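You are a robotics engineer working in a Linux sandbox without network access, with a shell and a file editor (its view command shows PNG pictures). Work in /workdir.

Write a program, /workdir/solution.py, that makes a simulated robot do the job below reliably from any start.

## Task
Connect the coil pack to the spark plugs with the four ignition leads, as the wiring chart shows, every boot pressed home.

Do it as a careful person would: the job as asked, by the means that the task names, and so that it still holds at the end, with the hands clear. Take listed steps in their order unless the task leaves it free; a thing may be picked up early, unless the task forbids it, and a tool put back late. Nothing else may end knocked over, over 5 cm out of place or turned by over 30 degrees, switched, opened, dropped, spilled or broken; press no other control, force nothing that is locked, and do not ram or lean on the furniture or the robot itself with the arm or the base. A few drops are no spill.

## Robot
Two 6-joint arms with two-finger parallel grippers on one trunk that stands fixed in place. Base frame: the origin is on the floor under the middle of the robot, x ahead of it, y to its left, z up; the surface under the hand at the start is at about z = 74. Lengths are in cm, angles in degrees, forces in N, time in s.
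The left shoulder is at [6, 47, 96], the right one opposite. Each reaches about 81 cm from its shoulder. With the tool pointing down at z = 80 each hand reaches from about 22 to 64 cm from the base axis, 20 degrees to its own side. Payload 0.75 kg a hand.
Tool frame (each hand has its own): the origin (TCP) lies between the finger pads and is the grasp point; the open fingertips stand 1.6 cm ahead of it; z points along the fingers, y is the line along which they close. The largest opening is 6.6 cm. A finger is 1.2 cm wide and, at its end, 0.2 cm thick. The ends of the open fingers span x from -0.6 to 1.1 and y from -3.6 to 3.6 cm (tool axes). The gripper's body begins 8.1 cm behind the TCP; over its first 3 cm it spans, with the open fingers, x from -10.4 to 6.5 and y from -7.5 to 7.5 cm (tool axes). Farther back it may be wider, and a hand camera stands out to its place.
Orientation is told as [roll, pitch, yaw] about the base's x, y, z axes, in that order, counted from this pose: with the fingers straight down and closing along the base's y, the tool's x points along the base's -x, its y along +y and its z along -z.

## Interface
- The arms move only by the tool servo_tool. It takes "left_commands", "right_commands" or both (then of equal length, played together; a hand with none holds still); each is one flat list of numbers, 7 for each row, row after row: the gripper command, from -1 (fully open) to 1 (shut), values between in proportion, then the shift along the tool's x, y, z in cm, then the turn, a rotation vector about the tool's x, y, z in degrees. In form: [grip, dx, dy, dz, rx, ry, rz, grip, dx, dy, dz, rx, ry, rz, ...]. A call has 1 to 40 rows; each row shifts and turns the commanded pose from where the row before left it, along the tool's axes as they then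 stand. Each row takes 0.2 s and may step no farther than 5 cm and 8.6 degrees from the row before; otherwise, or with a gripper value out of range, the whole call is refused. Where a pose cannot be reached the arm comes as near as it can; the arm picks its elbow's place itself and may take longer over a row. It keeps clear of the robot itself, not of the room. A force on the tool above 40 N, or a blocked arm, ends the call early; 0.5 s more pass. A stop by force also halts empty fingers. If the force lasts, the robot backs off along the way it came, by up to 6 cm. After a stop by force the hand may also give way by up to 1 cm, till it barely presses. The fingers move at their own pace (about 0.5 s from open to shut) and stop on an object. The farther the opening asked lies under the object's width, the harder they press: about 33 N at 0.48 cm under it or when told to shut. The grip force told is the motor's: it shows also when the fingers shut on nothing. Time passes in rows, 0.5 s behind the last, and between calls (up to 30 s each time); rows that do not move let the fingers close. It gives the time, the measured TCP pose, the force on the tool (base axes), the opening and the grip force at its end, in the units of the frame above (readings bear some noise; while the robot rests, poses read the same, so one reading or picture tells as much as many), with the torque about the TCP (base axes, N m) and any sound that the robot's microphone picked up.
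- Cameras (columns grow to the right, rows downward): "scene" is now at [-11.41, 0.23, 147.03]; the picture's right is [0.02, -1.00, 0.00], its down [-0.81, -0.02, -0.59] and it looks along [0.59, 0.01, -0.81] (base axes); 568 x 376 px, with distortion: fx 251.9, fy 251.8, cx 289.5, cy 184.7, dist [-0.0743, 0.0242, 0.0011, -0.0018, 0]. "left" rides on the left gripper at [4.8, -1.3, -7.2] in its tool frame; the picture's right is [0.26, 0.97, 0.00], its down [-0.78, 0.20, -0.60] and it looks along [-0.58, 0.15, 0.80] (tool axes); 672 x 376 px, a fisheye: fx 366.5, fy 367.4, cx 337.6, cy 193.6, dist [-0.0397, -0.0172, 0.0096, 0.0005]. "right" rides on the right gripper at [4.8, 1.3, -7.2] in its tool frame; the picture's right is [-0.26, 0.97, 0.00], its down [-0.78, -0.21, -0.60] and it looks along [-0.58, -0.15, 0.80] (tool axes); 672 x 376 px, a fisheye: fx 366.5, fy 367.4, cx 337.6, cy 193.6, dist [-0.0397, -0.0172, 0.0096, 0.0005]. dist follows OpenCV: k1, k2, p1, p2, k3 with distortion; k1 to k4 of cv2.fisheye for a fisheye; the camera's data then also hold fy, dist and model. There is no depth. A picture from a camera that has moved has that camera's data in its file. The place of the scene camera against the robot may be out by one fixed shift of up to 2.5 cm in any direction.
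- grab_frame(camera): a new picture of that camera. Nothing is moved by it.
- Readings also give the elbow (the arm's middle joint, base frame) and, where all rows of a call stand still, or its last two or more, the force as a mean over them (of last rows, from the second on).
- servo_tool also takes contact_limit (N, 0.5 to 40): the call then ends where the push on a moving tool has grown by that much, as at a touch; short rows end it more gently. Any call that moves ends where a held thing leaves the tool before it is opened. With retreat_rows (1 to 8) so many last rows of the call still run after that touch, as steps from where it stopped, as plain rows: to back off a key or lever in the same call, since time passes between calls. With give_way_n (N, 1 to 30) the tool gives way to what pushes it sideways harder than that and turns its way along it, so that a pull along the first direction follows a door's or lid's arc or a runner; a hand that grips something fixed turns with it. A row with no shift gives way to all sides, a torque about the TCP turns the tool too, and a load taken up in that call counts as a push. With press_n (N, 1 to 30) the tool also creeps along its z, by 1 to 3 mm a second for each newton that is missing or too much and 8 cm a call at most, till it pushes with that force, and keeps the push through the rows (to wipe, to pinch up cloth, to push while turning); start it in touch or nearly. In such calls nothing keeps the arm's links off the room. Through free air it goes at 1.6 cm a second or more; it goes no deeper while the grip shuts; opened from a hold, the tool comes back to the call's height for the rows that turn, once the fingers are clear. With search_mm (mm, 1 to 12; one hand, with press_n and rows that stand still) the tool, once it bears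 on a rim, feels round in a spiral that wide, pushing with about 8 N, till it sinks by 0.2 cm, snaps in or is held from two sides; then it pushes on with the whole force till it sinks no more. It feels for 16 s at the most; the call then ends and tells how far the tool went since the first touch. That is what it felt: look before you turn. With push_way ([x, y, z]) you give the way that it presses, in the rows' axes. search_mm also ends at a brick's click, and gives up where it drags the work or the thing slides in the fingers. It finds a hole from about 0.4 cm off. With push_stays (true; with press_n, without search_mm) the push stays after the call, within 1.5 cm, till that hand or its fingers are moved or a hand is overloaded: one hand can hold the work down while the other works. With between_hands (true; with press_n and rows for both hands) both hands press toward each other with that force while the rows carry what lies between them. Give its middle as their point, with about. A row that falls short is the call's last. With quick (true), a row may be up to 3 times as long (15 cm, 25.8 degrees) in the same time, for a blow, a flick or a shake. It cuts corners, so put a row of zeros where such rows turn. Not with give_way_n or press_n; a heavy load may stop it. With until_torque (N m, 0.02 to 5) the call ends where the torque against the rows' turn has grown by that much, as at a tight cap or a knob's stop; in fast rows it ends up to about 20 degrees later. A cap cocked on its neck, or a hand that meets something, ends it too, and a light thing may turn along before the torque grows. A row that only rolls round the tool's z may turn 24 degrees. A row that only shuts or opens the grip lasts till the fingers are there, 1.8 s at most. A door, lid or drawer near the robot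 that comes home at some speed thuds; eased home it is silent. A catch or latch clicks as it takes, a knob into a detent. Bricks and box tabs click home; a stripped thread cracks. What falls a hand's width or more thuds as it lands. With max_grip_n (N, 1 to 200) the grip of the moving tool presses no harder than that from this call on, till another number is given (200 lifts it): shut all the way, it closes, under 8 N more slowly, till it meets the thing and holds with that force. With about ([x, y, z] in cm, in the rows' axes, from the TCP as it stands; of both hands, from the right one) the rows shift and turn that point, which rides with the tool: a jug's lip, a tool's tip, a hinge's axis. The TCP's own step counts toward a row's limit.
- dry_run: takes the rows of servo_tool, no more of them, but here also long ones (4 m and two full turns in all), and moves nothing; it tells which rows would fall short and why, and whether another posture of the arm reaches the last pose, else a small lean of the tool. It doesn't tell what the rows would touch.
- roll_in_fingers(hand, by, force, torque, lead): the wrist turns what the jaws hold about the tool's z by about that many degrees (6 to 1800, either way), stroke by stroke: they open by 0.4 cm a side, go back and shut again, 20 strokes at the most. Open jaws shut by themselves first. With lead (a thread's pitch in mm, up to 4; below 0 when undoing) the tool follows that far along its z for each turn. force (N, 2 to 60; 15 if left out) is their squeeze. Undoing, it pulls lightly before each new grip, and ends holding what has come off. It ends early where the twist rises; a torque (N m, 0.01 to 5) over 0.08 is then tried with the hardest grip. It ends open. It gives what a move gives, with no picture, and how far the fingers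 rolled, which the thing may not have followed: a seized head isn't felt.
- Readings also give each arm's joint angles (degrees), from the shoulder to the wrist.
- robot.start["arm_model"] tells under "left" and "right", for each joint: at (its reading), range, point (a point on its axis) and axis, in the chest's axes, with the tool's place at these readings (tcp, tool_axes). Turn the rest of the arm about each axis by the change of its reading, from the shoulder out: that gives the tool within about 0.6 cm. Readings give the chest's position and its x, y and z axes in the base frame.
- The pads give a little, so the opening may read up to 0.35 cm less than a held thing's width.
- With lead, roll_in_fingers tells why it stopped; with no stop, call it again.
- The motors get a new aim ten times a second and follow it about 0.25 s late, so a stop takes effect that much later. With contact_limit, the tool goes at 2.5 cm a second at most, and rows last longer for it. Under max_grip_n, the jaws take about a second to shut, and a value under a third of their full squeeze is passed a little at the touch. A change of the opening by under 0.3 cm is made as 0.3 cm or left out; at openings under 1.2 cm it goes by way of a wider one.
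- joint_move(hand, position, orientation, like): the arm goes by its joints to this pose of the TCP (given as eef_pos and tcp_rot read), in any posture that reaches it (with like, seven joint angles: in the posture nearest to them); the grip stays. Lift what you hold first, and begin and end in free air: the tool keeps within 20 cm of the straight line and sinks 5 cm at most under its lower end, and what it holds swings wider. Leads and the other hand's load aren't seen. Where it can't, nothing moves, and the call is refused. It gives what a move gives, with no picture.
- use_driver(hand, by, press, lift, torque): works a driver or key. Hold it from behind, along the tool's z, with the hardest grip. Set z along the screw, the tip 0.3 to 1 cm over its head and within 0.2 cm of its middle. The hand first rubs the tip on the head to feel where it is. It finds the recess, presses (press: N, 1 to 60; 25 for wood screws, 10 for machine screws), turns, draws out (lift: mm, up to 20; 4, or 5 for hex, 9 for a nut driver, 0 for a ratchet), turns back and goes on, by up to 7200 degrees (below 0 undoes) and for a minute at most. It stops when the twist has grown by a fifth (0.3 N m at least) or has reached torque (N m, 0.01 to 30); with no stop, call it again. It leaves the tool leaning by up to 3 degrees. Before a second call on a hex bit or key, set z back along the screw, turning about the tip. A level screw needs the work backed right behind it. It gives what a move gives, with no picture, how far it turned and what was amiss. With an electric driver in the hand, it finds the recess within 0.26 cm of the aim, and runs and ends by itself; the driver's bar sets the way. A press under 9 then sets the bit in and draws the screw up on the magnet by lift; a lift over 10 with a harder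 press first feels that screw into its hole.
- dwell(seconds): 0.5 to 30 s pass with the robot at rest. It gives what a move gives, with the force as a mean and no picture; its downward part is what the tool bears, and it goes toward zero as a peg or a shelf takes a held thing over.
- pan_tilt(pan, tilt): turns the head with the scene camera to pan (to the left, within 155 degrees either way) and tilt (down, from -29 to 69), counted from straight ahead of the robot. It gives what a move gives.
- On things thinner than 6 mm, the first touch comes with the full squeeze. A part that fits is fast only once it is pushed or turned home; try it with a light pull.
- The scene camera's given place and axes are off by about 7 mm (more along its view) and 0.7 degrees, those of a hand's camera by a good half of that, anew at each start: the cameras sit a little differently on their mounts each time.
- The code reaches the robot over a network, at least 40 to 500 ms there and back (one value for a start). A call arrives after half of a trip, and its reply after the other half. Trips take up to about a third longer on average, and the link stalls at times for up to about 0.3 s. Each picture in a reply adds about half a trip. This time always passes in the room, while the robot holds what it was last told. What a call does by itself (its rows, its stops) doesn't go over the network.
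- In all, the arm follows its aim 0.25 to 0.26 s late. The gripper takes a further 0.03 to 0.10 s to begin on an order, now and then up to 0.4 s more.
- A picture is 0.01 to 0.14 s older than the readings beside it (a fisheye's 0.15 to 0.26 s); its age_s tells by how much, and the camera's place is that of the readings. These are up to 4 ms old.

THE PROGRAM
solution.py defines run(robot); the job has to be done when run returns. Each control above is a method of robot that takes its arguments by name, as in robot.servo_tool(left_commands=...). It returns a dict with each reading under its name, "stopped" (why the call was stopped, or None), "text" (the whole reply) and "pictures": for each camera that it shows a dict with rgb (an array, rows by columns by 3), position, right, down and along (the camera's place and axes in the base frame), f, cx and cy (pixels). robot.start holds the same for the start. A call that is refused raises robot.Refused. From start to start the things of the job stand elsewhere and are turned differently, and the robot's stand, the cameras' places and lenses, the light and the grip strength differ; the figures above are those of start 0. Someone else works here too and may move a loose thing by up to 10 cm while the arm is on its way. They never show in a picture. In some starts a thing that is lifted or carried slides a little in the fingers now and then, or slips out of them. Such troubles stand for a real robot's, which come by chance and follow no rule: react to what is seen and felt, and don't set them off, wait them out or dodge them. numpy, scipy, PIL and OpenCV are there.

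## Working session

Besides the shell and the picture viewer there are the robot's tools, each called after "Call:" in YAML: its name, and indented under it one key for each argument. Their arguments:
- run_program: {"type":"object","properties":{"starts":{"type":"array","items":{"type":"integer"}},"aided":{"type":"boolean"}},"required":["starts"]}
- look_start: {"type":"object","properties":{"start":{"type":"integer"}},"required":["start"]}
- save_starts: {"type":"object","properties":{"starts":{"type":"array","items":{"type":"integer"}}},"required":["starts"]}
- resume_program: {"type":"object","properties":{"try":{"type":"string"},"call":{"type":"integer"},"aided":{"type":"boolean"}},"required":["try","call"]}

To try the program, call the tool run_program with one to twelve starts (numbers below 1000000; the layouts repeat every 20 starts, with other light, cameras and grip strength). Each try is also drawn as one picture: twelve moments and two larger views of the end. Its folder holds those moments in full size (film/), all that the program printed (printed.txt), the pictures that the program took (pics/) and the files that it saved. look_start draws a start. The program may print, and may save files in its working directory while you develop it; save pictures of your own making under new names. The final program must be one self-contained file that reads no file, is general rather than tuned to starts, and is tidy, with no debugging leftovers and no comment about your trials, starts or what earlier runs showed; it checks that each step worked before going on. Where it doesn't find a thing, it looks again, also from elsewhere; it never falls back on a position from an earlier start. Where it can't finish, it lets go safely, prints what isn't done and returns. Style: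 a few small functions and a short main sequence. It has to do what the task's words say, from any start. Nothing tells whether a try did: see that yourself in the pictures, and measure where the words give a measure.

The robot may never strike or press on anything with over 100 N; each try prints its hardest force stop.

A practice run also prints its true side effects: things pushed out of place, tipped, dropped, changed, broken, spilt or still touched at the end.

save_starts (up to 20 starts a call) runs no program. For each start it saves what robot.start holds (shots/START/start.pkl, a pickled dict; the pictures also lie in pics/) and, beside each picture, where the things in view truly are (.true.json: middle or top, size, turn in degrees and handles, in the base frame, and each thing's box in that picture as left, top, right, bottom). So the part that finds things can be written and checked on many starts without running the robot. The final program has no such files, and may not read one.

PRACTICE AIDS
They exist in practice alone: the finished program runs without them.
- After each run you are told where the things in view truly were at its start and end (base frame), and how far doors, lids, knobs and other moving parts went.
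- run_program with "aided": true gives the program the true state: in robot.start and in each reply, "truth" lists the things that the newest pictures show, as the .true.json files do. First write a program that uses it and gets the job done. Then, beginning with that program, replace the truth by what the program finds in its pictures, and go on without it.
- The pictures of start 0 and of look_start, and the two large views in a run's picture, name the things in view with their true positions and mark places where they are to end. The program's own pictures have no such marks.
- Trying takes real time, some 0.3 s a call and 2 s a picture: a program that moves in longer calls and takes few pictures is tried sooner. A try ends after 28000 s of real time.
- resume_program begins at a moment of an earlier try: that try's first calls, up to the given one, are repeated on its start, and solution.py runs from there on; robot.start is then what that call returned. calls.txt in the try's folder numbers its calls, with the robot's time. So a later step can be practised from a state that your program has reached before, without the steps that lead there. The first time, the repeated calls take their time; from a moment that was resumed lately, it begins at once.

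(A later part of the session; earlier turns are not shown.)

```bash
cd /workdir; wc -l src/*.py; cat dev/build.sh; cat dev/full.py; cat dev/hooks.py
```

```text
  198 src/10_geometry.py
  198 src/20_engine.py
  240 src/25_leads.py
  200 src/30_arm.py
  261 src/40_room.py
  281 src/50_hand.py
  262 src/60_job.py
   12 src/90_main.py
 1652 total
cd /workdir; cat src/[1-9]*.py dev/spy.py dev/hooks.py dev/$1.py > solution.py; cd tmp; python -c "exec(open('../solution.py').read())"
_run=run
def run(robot):
    try: _run(Spy(robot));note('END',sorted(G['cell'].home))
    except Cap: note('CAP',sorted(G['cell'].home))
    except Exception: note('CRASH',traceback.format_exc()[-1200:])
    dump(G['cell'])
def bs(b): return 'None' if b is None else f"{b.kind.name.split()[1]} {b.tip.round(1)} {b.way} s{b.score:.2f}"
def ls(l): return f"[{bs(l.black)} -> {bs(l.grey)} n{len(l.cable)} top{l.cable[:,2].max():.0f}]"
def hd(arm,T): z=T[:3,2];return f"head {np.degrees(np.arctan2(z[1],z[0])):.0f} pitch {-np.degrees(np.arcsin(z[2])):.0f} q{arm.solve(T).round()}"
def tr(kind,near):
    B=[b for b in truth_boots(G['robot'].truth) if b[0] in kind.name]
    if not B:return ''
    k,c,d=min(B,key=lambda b:norm(b[1]-near));return f"true {c+d*(3.5 if kind is BLACK else 2)-near} {d}"
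g=globals()
def mark(cell): STATES[cell.robot.n]=state(cell);dump(cell)
class Cap(Exception): pass
def cap(cell):
    if cell.robot.time>CAP: raise Cap()
CAP=1900
def before(name,f):
    h=g[name]
    def w(*a,**k): f(*a,**k);return h(*a,**k)
    g[name]=w
def print(*a,**k):
    import builtins
    builtins.print(*a,**k)
    if 'file' not in k: note('PRINT',*a)
before('advance',lambda cell,well,stuck:(note('STEP',well,stuck,sorted(cell.home)),mark(cell),cap(cell)))
wrap(g,'find_wiring',lambda r,cell:note('wiring',cell.wiring,len(VIEWS),'engine',cell.engine[:2,3],'chart',cell.chart[:2,3],turn_of(cell.chart[:3,:3])[2].round()))
wrap(g,'survey',lambda r,cell,arm,*a:([note(' survey',len(VIEWS),ls(l),pinned(l,r)) for l in r],keep('survey',leads=r,upto=len(VIEWS))))
wrap(g,'plan_grasp',lambda r,cell,arm,boot,*a:note(' plan',arm.side,boot.kind.name.split()[1],'%.1f'%r.cost,'' if r.T is None else hd(arm,r.T)+f" {r.held.way} {r.held.middle[2]:.1f}"))
wrap(g,'look_again',lambda r,cell,arm,boot:(note(' again',len(VIEWS),None if r is None else f"{r.middle-boot.middle} {r.way-boot.way} {r.score:.2f}"),keep('again',boots=[boot,r],upto=len(VIEWS))))
wrap(g,'take',lambda r,cell,grasp:note(' took',grasp.arm.T[:3,3]-grasp.T[:3,3],'w',grasp.arm.read('width'),grasp.arm.read('grasp_force')))
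wrap(g,'carry',lambda r,cell,arm,held,hole,*a,**k:note(' carried',hd(arm,arm.T),apply(arm.T,held.tip)-hole,'w',arm.read('width')))
wrap(g,'measure',lambda r,cell,arm,held,hole:(note(' measured',len(VIEWS),r.tip-held.tip,r.way-held.way,'%.2f'%r.score,'at',apply(arm.T,r.tip)-hole,arm.T[:3,:3]@r.way,tr(held.kind,hole)),keep('measure',boots=[r.moved(arm.T)],hole=hole,upto=len(VIEWS))))
wrap(g,'enter',lambda r,arm,held,hole:note(' entered',r,apply(arm.T,held.tip)-hole,arm.T[:3,:3]@held.way,arm.read('contact_force'),tr(held.kind,hole)))
wrap(g,'press_home',lambda r,arm,held,hole:note(' pressed',held.kind.name.split()[1],G['F'][-2],apply(arm.T,held.tip)-hole,arm.T[:3,:3]@held.way,arm.read('contact_force'),tr(held.kind,hole)))
wrap(g,'in_hole',lambda r,views,kind,hole:note(' in_hole',kind.name.split()[1],len(VIEWS),f"{r.tip-hole} {r.way} {r.score:.2f}"))
wrap(g,'inspect',lambda r,cell,*a:([note(' inspected',w,len(VIEWS),ls(l)) for w,l in cell.fitted.items() if cell.wiring[w] not in cell.home],keep('inspect',leads=list(cell.fitted.values()),upto=len(VIEWS))))
before('move_lead',lambda *a:note(' MOVE_LEAD'))
before('move_end',lambda *a:note(' MOVE_END'))
wrap(g,'hoist',lambda r,cell,arm,held:note(' hoisted',arm.T[:3,3],arm.T[:3,:3]@held.way,hd(arm,arm.T)))
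wrap(Arm,'press',lambda r,arm,force,*a,**k:G.__setitem__('F',G.get('F',[])[-7:]+[force]))
def _routed(r,cell,arm,goal,load=None,strain=None):
    if r is None: note('  route none',arm.side);return
    c=cell.clearances(arm,r,arm.opening,load).min(0);T=arm.tool(r)
    if load is not None or c[2]<0.8: note('  route',arm.side,len(r),'clear',c,'ease %.0f'%arm.ease(r).min(),'strain %.1f'%(strain(T).max() if strain else 0),'top %.0f'%T[:,2,3].max(),'roll',T[:,2,1].min().round(1),T[:,2,1].max().round(1))
wrap(Cell,'route',_routed)
_init=Cell.__init__
def _cell(self,robot): _init(self,robot);G['cell']=self
Cell.__init__=_cell
```

```bash
cd /workdir; cat src/60_job.py src/90_main.py
```

```text
# ---------------------------------------------------------------- the job

ORDER = "2314"  # the hands come from the sides, so the inner wells go first
ANY_TILT = (35, 15, -5, -25, 55)


def follow_cable(cell, arms, views, black, greys):
    """Traces a lead, and adds views of the place where the trace loses the cable."""
    for _ in range(2):
        lead = trace(views, black, greys)
        unsure = lead.cable[evidence(views, lead.cable, CABLE_RADIUS, "blue") < 0.1]
        if len(unsure) < 7:
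            return lead
        targets = np.vstack([unsure[:7], unsure[3] + 4 * directions(8)])
        views[:] = cell.watch(arms, targets, 2, 24, 15, views)
    return trace(views, black, greys)


def survey(cell, arm, spots):
    """Finds the loose leads around these spots."""
    box = np.maximum(spots.min(0) - 10, [0, -99, TABLE]), spots.max(0) + [10, 10, 12]
    targets = np.vstack([spots, spots + 8 * unit(spots - spots.mean(0)) * [1, 1, 0]])
    views = cell.watch([arm], targets, 4, 28, 35)
    blacks = find_boots(views, BLACK, blue_cloud(views, *box))
    ends = [[black.tip, black.middle, trace(views, black, []).cable[-1]] for black in blacks]
    views = cell.watch([arm], np.vstack(ends or [targets]), 2, 22, 35, views)
    cloud = blue_cloud(views, *box)
    greys, blacks = find_boots(views, GREY, cloud, 0.4), find_boots(views, BLACK, cloud, 0.55)
    blacks = [black for black in blacks if all(norm(black.middle - cell.hole(well)) > 3 for well in cell.fitted)]
    cell.loose[arm] = [follow_cable(cell, [arm], views, black, greys) for black in blacks]
    cell.mind()
    return cell.loose[arm]


def loose_leads(cell, arm):
    """A hand and the leads that it finds: this hand's beside or on the engine, or else the other's."""
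    spots = spot_cables(View(cell.robot.grab_frame(camera="scene")["pictures"]["scene"]))
    aside = apply(inv(cell.engine), spots)[:, 1] * arm.sign
    on_top = apply(cell.engine, grid((-18, -10, -2, 6), (-14, -5, 5, 14), [8]))
    for hand, places in ((arm, spots[aside > 16]), (arm, on_top), (cell.other(arm), spots[aside < -16])):
        cell.rest(cell.other(hand))
        if len(places) > 4 and survey(cell, hand, places):
            return hand, cell.loose[hand]
    raise Trouble("no loose lead is in sight")


def pinned(lead, others):
    """Whether another lead lies across this one."""
    for other in others:
        apart = other.course()[:, None] - lead.course()
        if other is not lead and ((norm(apart[..., :2], axis=-1) < 0.3) & (apart[..., 2] > -0.1)).any():
            return True
    return False


def pick_up(cell, grasp):
    """Takes a loose lead and lifts it. Returns it as it lay, in the tool's frame."""
    take(cell, grasp)
    leads = cell.loose[grasp.arm]
    lead = min(leads, key=lambda lead: norm(lead.course() - grasp.boot.middle, axis=-1).min())
    leads.remove(lead)
    cell.mind()
    hoist(cell, grasp.arm, grasp.held)
    return lead.moved(inv(grasp.T))


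def move_lead(cell, arm, leads):
    """Takes a loose lead by whatever can be reached, and lays it out in a free lane."""
    handles = [part for lead in leads for part in (lead.black, lead.grey, *lead.pieces[0], *lead.pieces[1]) if part]
    grasp = best_grasp(cell, [arm], handles, lay_by, ANY_TILT)
    pick_up(cell, grasp)
    T, _ = lay_by(cell, arm, grasp.held)
    bring(cell, arm, grasp.held, shifted(T, 21 * UP), dangling(cell, grasp.held, 0))
    arm.line(T, step=1.2)
    let_go(cell, arm, 2 * grasp.held.kind.radius + 1.4)


def move_end(cell, lead):
    """Takes the free end of a plugged lead by whatever can be reached, and lays it beside the engine."""
    onward = partial(lay_by, plugged=lead.black)
    grasp = best_grasp(cell, cell.arms, [part for part in (lead.grey, *lead.pieces[1]) if part], onward, ANY_TILT)
    take(cell, grasp)
    arm, held = grasp.arm, grasp.held
    cell.mind(carried=grasp.boot)
    arm.line(shifted(arm.T, max(2.5, TABLE + 13 - arm.T[2, 3]) * UP), step=0.8)
    T, _ = onward(cell, arm, held)
    bring(cell, arm, held, shifted(T, 5 * UP), tethered(held, lead.black))
    arm.line(T, step=1.2)
    lead.grey = Boot(GREY, apply(T, held.tip), T[:3, :3] @ held.way)
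    let_go(cell, arm, 2 * held.kind.radius + 1.4)


def arch(black, grey):
    """The lead between two upright boots, as it is likely to run."""
    t = np.linspace(0, 1, CABLE_LENGTH)[:, None]
    a, b = black.at(BLACK.length), grey.at(GREY.length)
    rise = np.sqrt(max(31 ** 2 - norm(b - a) ** 2, 0))
    return Lead(black, a + (b - a) * t * t * (3 - 2 * t) + UP * 2 * t * (1 - t) * rise, grey)


def fit_black(cell, well, stuck):
    """Fetches a loose lead and plugs its black boot into the well. Leads that lie awkwardly are first laid out anew."""
    hole = cell.hole(well)
    arm, leads = loose_leads(cell, cell.arms[int(WELLS[well][1] < 0)])
    free = [lead for lead in leads if not pinned(lead, leads)]
    grasp = best_grasp(cell, [arm], [lead.black for lead in free], partial(berth, hole=hole))
    if grasp is None or stuck:
        return move_lead(cell, arm, free or leads)
    held, load = grasp.held, pick_up(cell, grasp)
    aside = load.cable[-1] - held.tip
    aside = 4.5 * unit(aside - held.way * dot(aside, held.way))
    carry(cell, arm, held, hole, dangling(cell, held, aside), held.at(3) + aside)
    cell.fitted[well] = arch(held.moved(arm.T), Boot(GREY, apply(arm.T, held.at(3) + aside), -UP))
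    cell.mind(aimed_at=cell.fitted[well].black)
    plug_in(cell, arm, held, hole)
    cell.home.add(well)
    let_go(cell, arm, 2 * BLACK.radius + 0.9)


def fit_grey(cell, well, tower, stuck):
    """Takes the grey boot of the lead in this well and plugs it into the tower, or first lays it out anew."""
    lead, hole = cell.fitted[well], cell.hole(tower)
    grasp = lead.grey and best_grasp(cell, cell.arms, [lead.grey], partial(berth, hole=hole))
    if not lead.grey and not stuck:
        raise Trouble("the short grey boot is not in sight")
    if grasp is None or stuck:
        return move_end(cell, lead)
    arm, held = grasp.arm, grasp.held
    take(cell, grasp)
    cell.mind(carried=lead.grey)
    arm.line(shifted(arm.T, 2.5 * UP), step=0.8)
    carry(cell, arm, held, hole, tethered(held, lead.black))
    cell.fitted[well] = arch(lead.black, held.moved(arm.T))
    cell.mind(aimed_at=cell.fitted[well].grey)
    plug_in(cell, arm, held, hole)
    cell.home.add(tower)
    let_go(cell, arm, 2 * GREY.radius + 0.9)


def press_again(cell, boot, name):
    """Presses home a boot that stands in its hole."""
    grasp = best_grasp(cell, cell.arms, [boot], sink=boot.tip[2] - cell.hole(name)[2] + boot.kind.depth)
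    take(cell, grasp)
    press_home(grasp.arm, grasp.held, cell.hole(name))
    cell.home.add(name)
    let_go(cell, grasp.arm, 2 * boot.kind.radius + 0.9)


def in_hole(views, kind, hole):
    """The pose of a boot standing in this hole that best fits the views."""
    def prior(tips, _):
        return -2 * (norm((tips - hole)[:, :2], axis=-1) ** 2 + short(tips[:, 2] - hole[2], -kind.depth - 0.2) ** 2)

    guesses = [Boot(kind, hole - share * kind.depth * UP, -UP) for share in (1, 0.6, 0.3)]
    return max((fit_boot(views, guess, 0.2, 3, prior) for guess in guesses), key=lambda boot: boot.score)


def check_hole(cell, views, kind, name):
    """The boot that stands in this hole, if any, and notes whether it is home. In doubt it looks from nearer."""
    hole = cell.hole(name)
    boot = in_hole(views, kind, hole)
    if boot.score < 0.33 or boot.tip[2] > hole[2] - kind.depth + 0.25:
        boot = in_hole(cell.watch(cell.arms, hole + np.outer([1, 2, 3], UP), 3, 19, 15), kind, hole)
    missing = boot.tip[2] - hole[2] + kind.depth
    present = boot.score > 0.25 and missing < kind.depth
    if present and missing < (0.4 if name in cell.home else 0.2):
        cell.home.add(name)
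    else:
        cell.home.discard(name)
    return boot if present else None


def loose_end(cell, views, lead):
    """The grey boot in which the lead's cable ends, from a closer look."""
    way = unit(lead.cable[-1] - lead.cable[-3])
    targets = lead.cable[-1] + np.outer(np.arange(-1, 5), way)
    views = views + cell.watch(cell.arms, targets, 2, 19, 15)
    guesses = [Boot(GREY, lead.cable[-1] + (GREY.length + on) * way, way) for on in (-1, 0, 1)]
    grey = max((fit_boot(views, guess, 0.4, 8) for guess in guesses), key=lambda boot: boot.score)
    return grey if grey.score > 0.3 else None


def inspect(cell):
    """Looks over the leads on the engine: how they run, and which of their boots are home."""
    if not cell.fitted:
        return
    cell.mind()
    targets = np.vstack([lead.course()[30::20 if cell.wiring[well] in cell.home else 8] for well, lead in cell.fitted.items()])
    views = cell.watch(cell.arms, targets[cell.from_things(targets) > 0], 5, 28, 15)
    for well, lead in list(cell.fitted.items()):
        black, tower = check_hole(cell, views, BLACK, well), cell.wiring[well]
        if black is None:
            del cell.fitted[well]
            cell.home.discard(tower)
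            continue
        expected = lead.grey and norm(lead.grey.tip - cell.hole(tower)) < 4
        grey = check_hole(cell, views, GREY, tower) if expected else None
        lead = cell.fitted[well] = follow_cable(cell, cell.arms, views, black, [grey] if grey else [])
        cell.mind()
        lead.grey = grey or loose_end(cell, views, lead)
    cell.mind()
    for arm in cell.arms:
        cell.rest(arm)


def advance(cell, well, stuck):
    """Takes the next step toward the lead between this well and its tower."""
    lead, tower = cell.fitted.get(well), cell.wiring[well]
    if lead is None:
        fit_black(cell, well, stuck)
    elif well not in cell.home:
        press_again(cell, lead.black, well)
    elif lead.grey and norm(lead.grey.tip - cell.hole(tower) + 0.8 * UP) < 0.8:
        press_again(cell, lead.grey, tower)
    else:
        fit_grey(cell, well, tower, stuck)


def withdraw(cell):
    """Puts back whatever the hands hold, lets go and brings them to rest."""
    for arm in sorted(cell.arms, key=lambda arm: arm.trail is not None):
        with suppress(Trouble):
            arm.relax()
            if arm.trail and arm.read("width") > 0.3:
                arm.retrace()
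        with suppress(Trouble):
            if arm.opening < WIDEST:
                let_go(cell, arm, max(arm.opening, arm.read("width") + 1.5))
        for _ in range(3):
            with suppress(Trouble):
                cell.rest(arm)
                break
            with suppress(Trouble):
                arm.line(shifted(arm.T, 3 * unit(unit(arm.shoulder - arm.T[:3, 3]) + UP)))


def attempt(cell, step, *arguments):
    """Tries a step. Tells whether it worked; if not, the hands are drawn back."""
    try:
        step(cell, *arguments)
        return True
    except Trouble as trouble:
        print("Setback:", trouble)
        cell.mishaps += [arm.T for arm in cell.arms if arm.opening < WIDEST]
        withdraw(cell)
        return False


def undone(cell):
    return [well for well in ORDER if not {well, cell.wiring[well]} <= cell.home]


def connect(cell):
    """Works at one well after the other, looking after each step. A well that gives trouble waits till later."""
    steps, setbacks = dict.fromkeys(ORDER, 0), dict.fromkeys(ORDER, 0)
    while undone(cell) and sum(steps.values()) < 40:
        well = min(undone(cell), key=lambda well: steps[well] // 9)
        steps[well] += 1
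        setbacks[well] = 0 if attempt(cell, advance, well, setbacks[well] % 4 == 3) else setbacks[well] + 1
        any(attempt(cell, inspect) for _ in range(3))


def run(robot):
    cell = Cell(robot)
    for step in (find_engine, calibrate_arms, find_wiring):
        if not any(attempt(cell, step) for _ in range(3)):
            print("Not done: no lead is connected.")
            return
    connect(cell)
    withdraw(cell)
    for well in undone(cell):
        print(f"Not done: the lead from tower {cell.wiring[well]} to plug {well}.")
```

```bash
cd /workdir; cat src/50_hand.py
```

```text
# ---------------------------------------------------------------- taking, carrying and plugging in a boot

def pinched(kind, tilt, depth):
    """A boot in the tool frame, held that deep with the fingers tilted toward its tip."""
    way = spin(1, -tilt)[:, 0]
    return Boot(kind, np.array([0.35, 0, depth]) + kind.grip * way, way)


def placements(held, tip, way, step=5):
    """All the tool poses that give the held boot this tip and way."""
    def frame(axis):
        across = np.linalg.svd(axis[None])[2][1]
        return np.column_stack([axis, across, np.cross(axis, across)])

    R = frame(way) @ spin(0, np.arange(0, 360, step)) @ frame(held.way).T
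    return pose(R, tip - R @ held.tip)


def backed(T, by):
    return T @ pose(np.eye(3), [0, 0, -by])


def lead_in(T):
    """The pose from which a hand comes in to hover at the pose T."""
    return shifted(T, 1.5 * UP - 6 * unit(T[..., :3, 2] * [1, 1, 0]))


def awkwardness(cell, arm, stages):
    """A cost for each of the candidates that pass through these stages (poses, opening); infinite if one cannot."""
    postures = [arm.solve(T) for T, _ in stages]
    ease = np.min([arm.ease(q) for q in postures], 0)
    cost, able = np.full(len(ease), np.inf), ease > 0
    if not able.any():
        return cost
    clear = np.min([cell.clearances(arm, q[able], opening) for q, (_, opening) in zip(postures, stages)], 0)
    faults = short(clear, [0.05, 1.6, 1.0]) ** 2 @ [30, 2, 3] + short(ease[able], 13) ** 2 / 30
    for mishap in cell.mishaps:
        off = inv(mishap) @ stages[0][0][able]
        faults += 4 * (norm(off[:, :3, 3], axis=-1) < 9) * np.exp(-(norm(turn_of(off[:, :3, :3]), axis=-1) / 18) ** 2)
    cost[able] = np.where((clear > [-0.15, 0.5, -1]).all(-1), faults + 30 * short(clear[:, 2], 0.1), np.inf)
    return cost


def berth(cell, arm, held, hole, hanging=None):
    """The best tool pose with the held boot home in the hole, and its cost. What hangs beside it must find a footing."""
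    T = placements(held, hole - held.kind.depth * UP, -UP)
    shut, loose = 2 * held.kind.radius, 2 * held.kind.radius + 0.9
    bowed, hover = T @ nudge([0, -3, 0, 0, 0, 0]), shifted(T, (held.kind.depth + 2.5) * UP)
    stages = [(T, loose), (bowed, loose), (backed(T, 6), loose), (hover, shut), (lead_in(hover), shut)]
    cost = awkwardness(cell, arm, stages) + 0.5 * (1 - T[:, :3, 2] @ arm.T[:3, 2])
    if hanging is not None:
        foot = apply(inv(cell.engine) @ T, hanging)[:, :2]
        from_wells = np.min([norm(foot - well[:2], axis=-1) for well in WELLS.values()], 0)
        crowded = short(cell.from_leads(apply(T, hanging) + 4 * UP, 7), 5.5)
        cost += np.minimum((short([4, 12.5], np.abs(foot)) ** 2).sum(-1) + short(from_wells, 3) ** 2 + crowded ** 2, 10)
    return T[cost.argmin()], cost.min()


def lay_by(cell, arm, held, plugged=None):
    """The best tool pose that lays what is held in a free lane on the table, and its cost.
    If the lead's other end is a plugged boot, the lane lies within the cable's reach."""
    if plugged is None:
        x, y, heading = grid((33, 37), np.arange(24, 49, 4) * arm.sign, (165, 180, 195)).T
    else:
        heading = np.arange(100, 161, 15) * arm.sign
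        x, y, _ = (plugged.tip + 19 * spin(2, heading)[..., 0]).T
    middles, ways = np.column_stack([x, y, np.full(len(x), TABLE + 1.8)]), spin(2, heading)[..., 0]
    lanes = middles[:, None] - ways[:, None] * np.linspace(-7, 2 if plugged else 22, 8)[:, None] + 2 * UP
    crowded = (short(np.minimum(cell.from_things(lanes), cell.from_leads(lanes, 10)), 9) ** 2).mean(-1)
    freest = np.argsort(crowded)[:4]
    T = np.vstack([placements(held, middles[i] + held.kind.grip * ways[i], ways[i], 10) for i in freest])
    loose = 2 * held.kind.radius + 0.9
    cost = awkwardness(cell, arm, [(T, loose), (shifted(T, (5 if plugged else 21) * UP), loose)])
    cost += 0.3 * crowded[freest].repeat(36) + 10 * T[:, 2, 1] ** 2
    return T[cost.argmin()], cost.min()


def approach(T, boot):
    """The way from a grasp back to where the hand comes from."""
    z = T[..., :3, 2]
    return unit(0.6 * UP - unit(z - boot.way * dot(z, boot.way)))


@dataclass(eq=False)
class Grasp:
    arm: Arm
    boot: Boot
    T: np.ndarray
    held: Boot
    cost: float


def plan_grasp(cell, arm, boot, tilts, onward, sink):
    """The grasp of a boot that best suits its place, a push down by sink, and the pose that onward finds for it."""
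    kind, best = boot.kind, Grasp(arm, boot, None, None, np.inf)
    for tilt, depth in itertools.product(tilts or kind.tilts, (0.7, 1.2)):
        held = pinched(kind, tilt, depth)
        T = placements(held, boot.tip, boot.way)
        shifts = [k * approach(T, boot) for k in (0, 1.5, 3.5, 6)] + [-sink * UP] * (sink > 0)
        cell.mind(aimed_at=boot)
        cost = awkwardness(cell, arm, [(shifted(T, shift), 2 * kind.radius + 1.4) for shift in shifts])
        cost += kind.cost + 0.02 * abs(tilt - kind.tilts[0]) + 3 * (depth - 0.7) + 3 * T[:, 2, 1] ** 2
        if cost.min() < best.cost:
            cell.mind(carried=boot)
            total = cost.min() + (onward(cell, arm, held)[1] if onward else 0)
            best = min(best, Grasp(arm, boot, T[cost.argmin()], held, total), key=lambda grasp: grasp.cost)
    cell.mind()
    return best


def best_grasp(cell, arms, boots, onward=None, tilts=None, sink=0):
    """The best grasp of any of the boots by any of the arms; None if there is none."""
    options = [plan_grasp(cell, arm, boot, tilts, onward, sink) for arm in arms for boot in boots]
    return min((grasp for grasp in options if np.isfinite(grasp.cost)), key=lambda grasp: grasp.cost, default=None)


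def look_again(cell, arm, boot):
    """The boot as the hand finds it from close by, or None if it is not where it was."""
    view = cell.look(arm, anchor=False)
    ray = unit(boot.middle - view.eye)

    def prior(tips, ways):
        return -0.3 * ((tips - boot.kind.grip * ways - boot.middle) @ ray) ** 2 - 8 * ((ways - boot.way) @ ray) ** 2

    found = fit_boot([view, view], boot, 0.35, 5, prior)
    return found if found.score > 0.4 and norm(found.middle - boot.middle) < 1.2 else None


def take(cell, grasp):
    """Closes the fingers on the boot."""
    if grasp is None:
        raise Trouble("no hand can get at the lead")
    arm, boot, kind = grasp.arm, grasp.boot, grasp.boot.kind
    back = approach(grasp.T, boot)
    arm.opening = 2 * kind.radius + 1.4
    cell.rest(cell.other(arm))
    cell.travel(arm, arm.solve(shifted(grasp.T, 6 * back)))
    found = look_again(cell, arm, boot)
    if found is None:
        raise Trouble(f"the {kind.name} is no longer where it was")
    shift = found.middle - boot.middle
    T = shifted(grasp.T, shift - UP * min(shift[2], 0) * (abs(boot.way[2]) < 0.5))
    arm.line(shifted(T, 2.5 * back), step=1.5)
    arm.settle(np.zeros(3), T[:3, 3] + 2.2 * back, T[:3, :3], 0.4)
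    arm.line(shifted(T, 0.8 * back), step=0.8)
    arm.settle(np.zeros(3), T[:3, 3] + 0.6 * back, T[:3, :3], 0.2, tries=4)
    arm.settle(np.zeros(3), T[:3, 3], T[:3, :3], 0.13, tries=5)
    arm.fingers(0)
    check_grip(arm, kind)
    arm.trail = [arm.q]


def check_grip(arm, kind):
    if not 1.2 * kind.radius - 0.2 < arm.read("width") < 2 * kind.radius + 0.3:
        raise Trouble(f"the {arm.side} hand does not hold the {kind.name} properly")


def let_go(cell, arm, opening):
    """Opens the fingers and draws the hand back."""
    arm.relax()
    arm.fingers(opening)
    arm.trail = None
    T = arm.T
    ways = unit(-T[:3, 2] + np.outer([0.15, 0.6, 2], UP))
    paths = [arm.solve(shifted(T, np.outer(np.arange(1, 8, 1.3), way))) for way in ways]
    merits = [min(arm.ease(q).min(), -2) + min(cell.clearances(arm, q[2:], opening)[:, :2].min(), 0.5) for q in paths]
    arm.follow(paths[np.argmax(merits)], contact_limit=33)


def hoist(cell, arm, held):
    """Lifts a loose lead till it hangs free."""
    T = arm.T
    dip, inward = np.cross(T[:3, :3] @ held.way, -UP), unit((arm.shoulder - T[:3, 3]) * [1, 1, 0])
    moves = [(angle * dip, rise * UP + k * inward) for angle, rise in ((15, 25), (35, 23), (0, 27), (25, 15))
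             for k in (0, 4, 8)]
    stages = [np.array([pose(turn(share * r) @ T[:3, :3], T[:3, 3] + share * shift) for r, shift in moves])
              for share in (0.4, 0.7, 1)]
    cost = awkwardness(cell, arm, [(stage, 2 * held.kind.radius) for stage in stages]) + 0.3 * np.arange(len(moves))
    arm.line(stages[-1][cost.argmin()], step=1.5)
    check_grip(arm, held.kind)


def dangling(cell, held, aside):
    """A cost for the tool poses in which a lead that hangs from the held boot would drag on something."""
    def strain(T):
        bend = apply(T, held.at(held.kind.length + 11) + aside)
        tail = bend[..., None, :] - np.outer(np.arange(0, 25, 4), UP)
        return (short(np.minimum(cell.from_room(tail), cell.from_leads(tail)), 2.5) ** 2).sum(-1)
    return strain


def tethered(held, plugged):
    """A cost for the tool poses that stretch a plugged lead, or lift its end so high that it may hook other cables."""
    def strain(T):
        tip = apply(T, held.tip)
        return short(25, norm(tip - plugged.middle, axis=-1)) ** 2 + short(TABLE + 14, tip[..., 2]) ** 2
    return strain


def bring(cell, arm, held, T, strain):
    """Moves what is held to a tool pose."""
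    load = np.vstack([held.points()[::2], held.at(held.kind.length + np.arange(1, 5))])
    cell.travel(arm, arm.solve(T), load=load, strain=strain)
    check_grip(arm, held.kind)


def carry(cell, arm, held, hole, strain=None, hanging=None):
    """Brings the held boot upright over the hole, fingers first."""
    T, cost = berth(cell, arm, held, hole, hanging)
    if np.isinf(cost):
        raise Trouble(f"the {arm.side} hand has no room to plug in the {held.kind.name}")
    T = shifted(T, (held.kind.depth + 2.5) * UP)
    bring(cell, arm, held, lead_in(T), strain)
    arm.line(T, step=1.2)


def measure(cell, arm, held, hole):
    """The boot's pose in the fingers, as seen by this hand and from two sides by the other."""
    guess, y = held.moved(arm.T), arm.T[:3, 1]
    guess.squash = np.eye(3) - np.outer(y, y) * short(arm.read("width") / (2 * held.kind.radius - 0.15), 1)
    targets = np.vstack([guess.at(np.linspace(0, held.kind.depth + 0.3, 4)), hole + 0.5 * UP])
    views = cell.watch([cell.other(arm)], targets, 2, 21, 12, [cell.look(arm)])
    found = max((fit_boot(views, guess, *doubt) for doubt in ((0.15, 3), (0.5, 12))), key=lambda boot: boot.score)
    return found.moved(inv(arm.T))


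def lean(arm, held):
    """The rotation vector that stands the held boot on its tip."""
    return np.degrees(np.cross(arm.T[:3, :3] @ held.way, -UP))


def enter(arm, held, hole):
    """Lowers the tip into the hole in small steps. Tells whether it went in."""
    R, stalls = turn(lean(arm, held)) @ arm.T[:3, :3], 0
    arm.settle(held.tip, hole + 0.35 * UP, R, 0.08)
    for _ in range(14):
        off = apply(arm.T, held.tip) - hole
        step = 0.45 if off[2] < -0.4 else 0.22 if norm(off[:2]) < 0.1 or off[2] < -0.2 else 0
        arm.correct(held.tip, hole + (off[2] - step) * UP, R)
        depth = -(apply(arm.T, held.tip) - hole)[2]
        stalls = stalls + 1 if step and depth + off[2] < 0.06 and depth > -0.2 else 0
        if stalls == 2 or depth > min(0.55 * held.kind.depth, 1.6):
            break
    arm.press(7, arm.aim[:3, :3], circle=0.2)
    return (hole - apply(arm.T, held.tip))[2] > 0.45


def press_home(arm, held, hole):
    """Presses harder and harder till the boot snaps in."""
    if held.kind is BLACK:
        arm.trail = None  # it stands in its well by itself, so there is no need to take it back
    R = arm.read_pose()[:3, :3]
    snapped = any(arm.press(force, R, twist=4) for force in (13, 17, 20, 23, 26, 28, 30))
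    if not snapped and (hole - apply(arm.T, held.tip))[2] < held.kind.depth - 0.1:
        raise Trouble(f"the {held.kind.name} does not snap in")
    arm.press(13, R, twist=1)


def plug_in(cell, arm, held, hole):
    """Lines up the held boot, which hovers over the hole, and presses it home."""
    for _ in range(6):
        found = measure(cell, arm, held, hole)
        if found.score < 0.3:
            continue
        surprise, held = norm(found.tip - held.tip) + 8 * norm(found.way - held.way), found
        R = turn(lean(arm, held)) @ arm.T[:3, :3]
        home = arm.solve(pose(R, hole - held.kind.depth * UP - R @ held.tip))
        if arm.ease(home) < -3 or cell.clearances(arm, home[None], 2 * held.kind.radius)[0, 1] < 0.2:
            carry(cell, arm, held, hole)
            continue
        arm.line(pose(R, hole + 1.3 * UP - R @ held.tip), step=0.8)
        check_grip(arm, held.kind)
        if surprise > 1.1:
            continue
        if enter(arm, held, hole):
            return press_home(arm, held, hole)
        arm.relax()
        arm.line(shifted(arm.T, 2 * UP), step=0.8)
    raise Trouble(f"the {held.kind.name} does not go into its hole")
```

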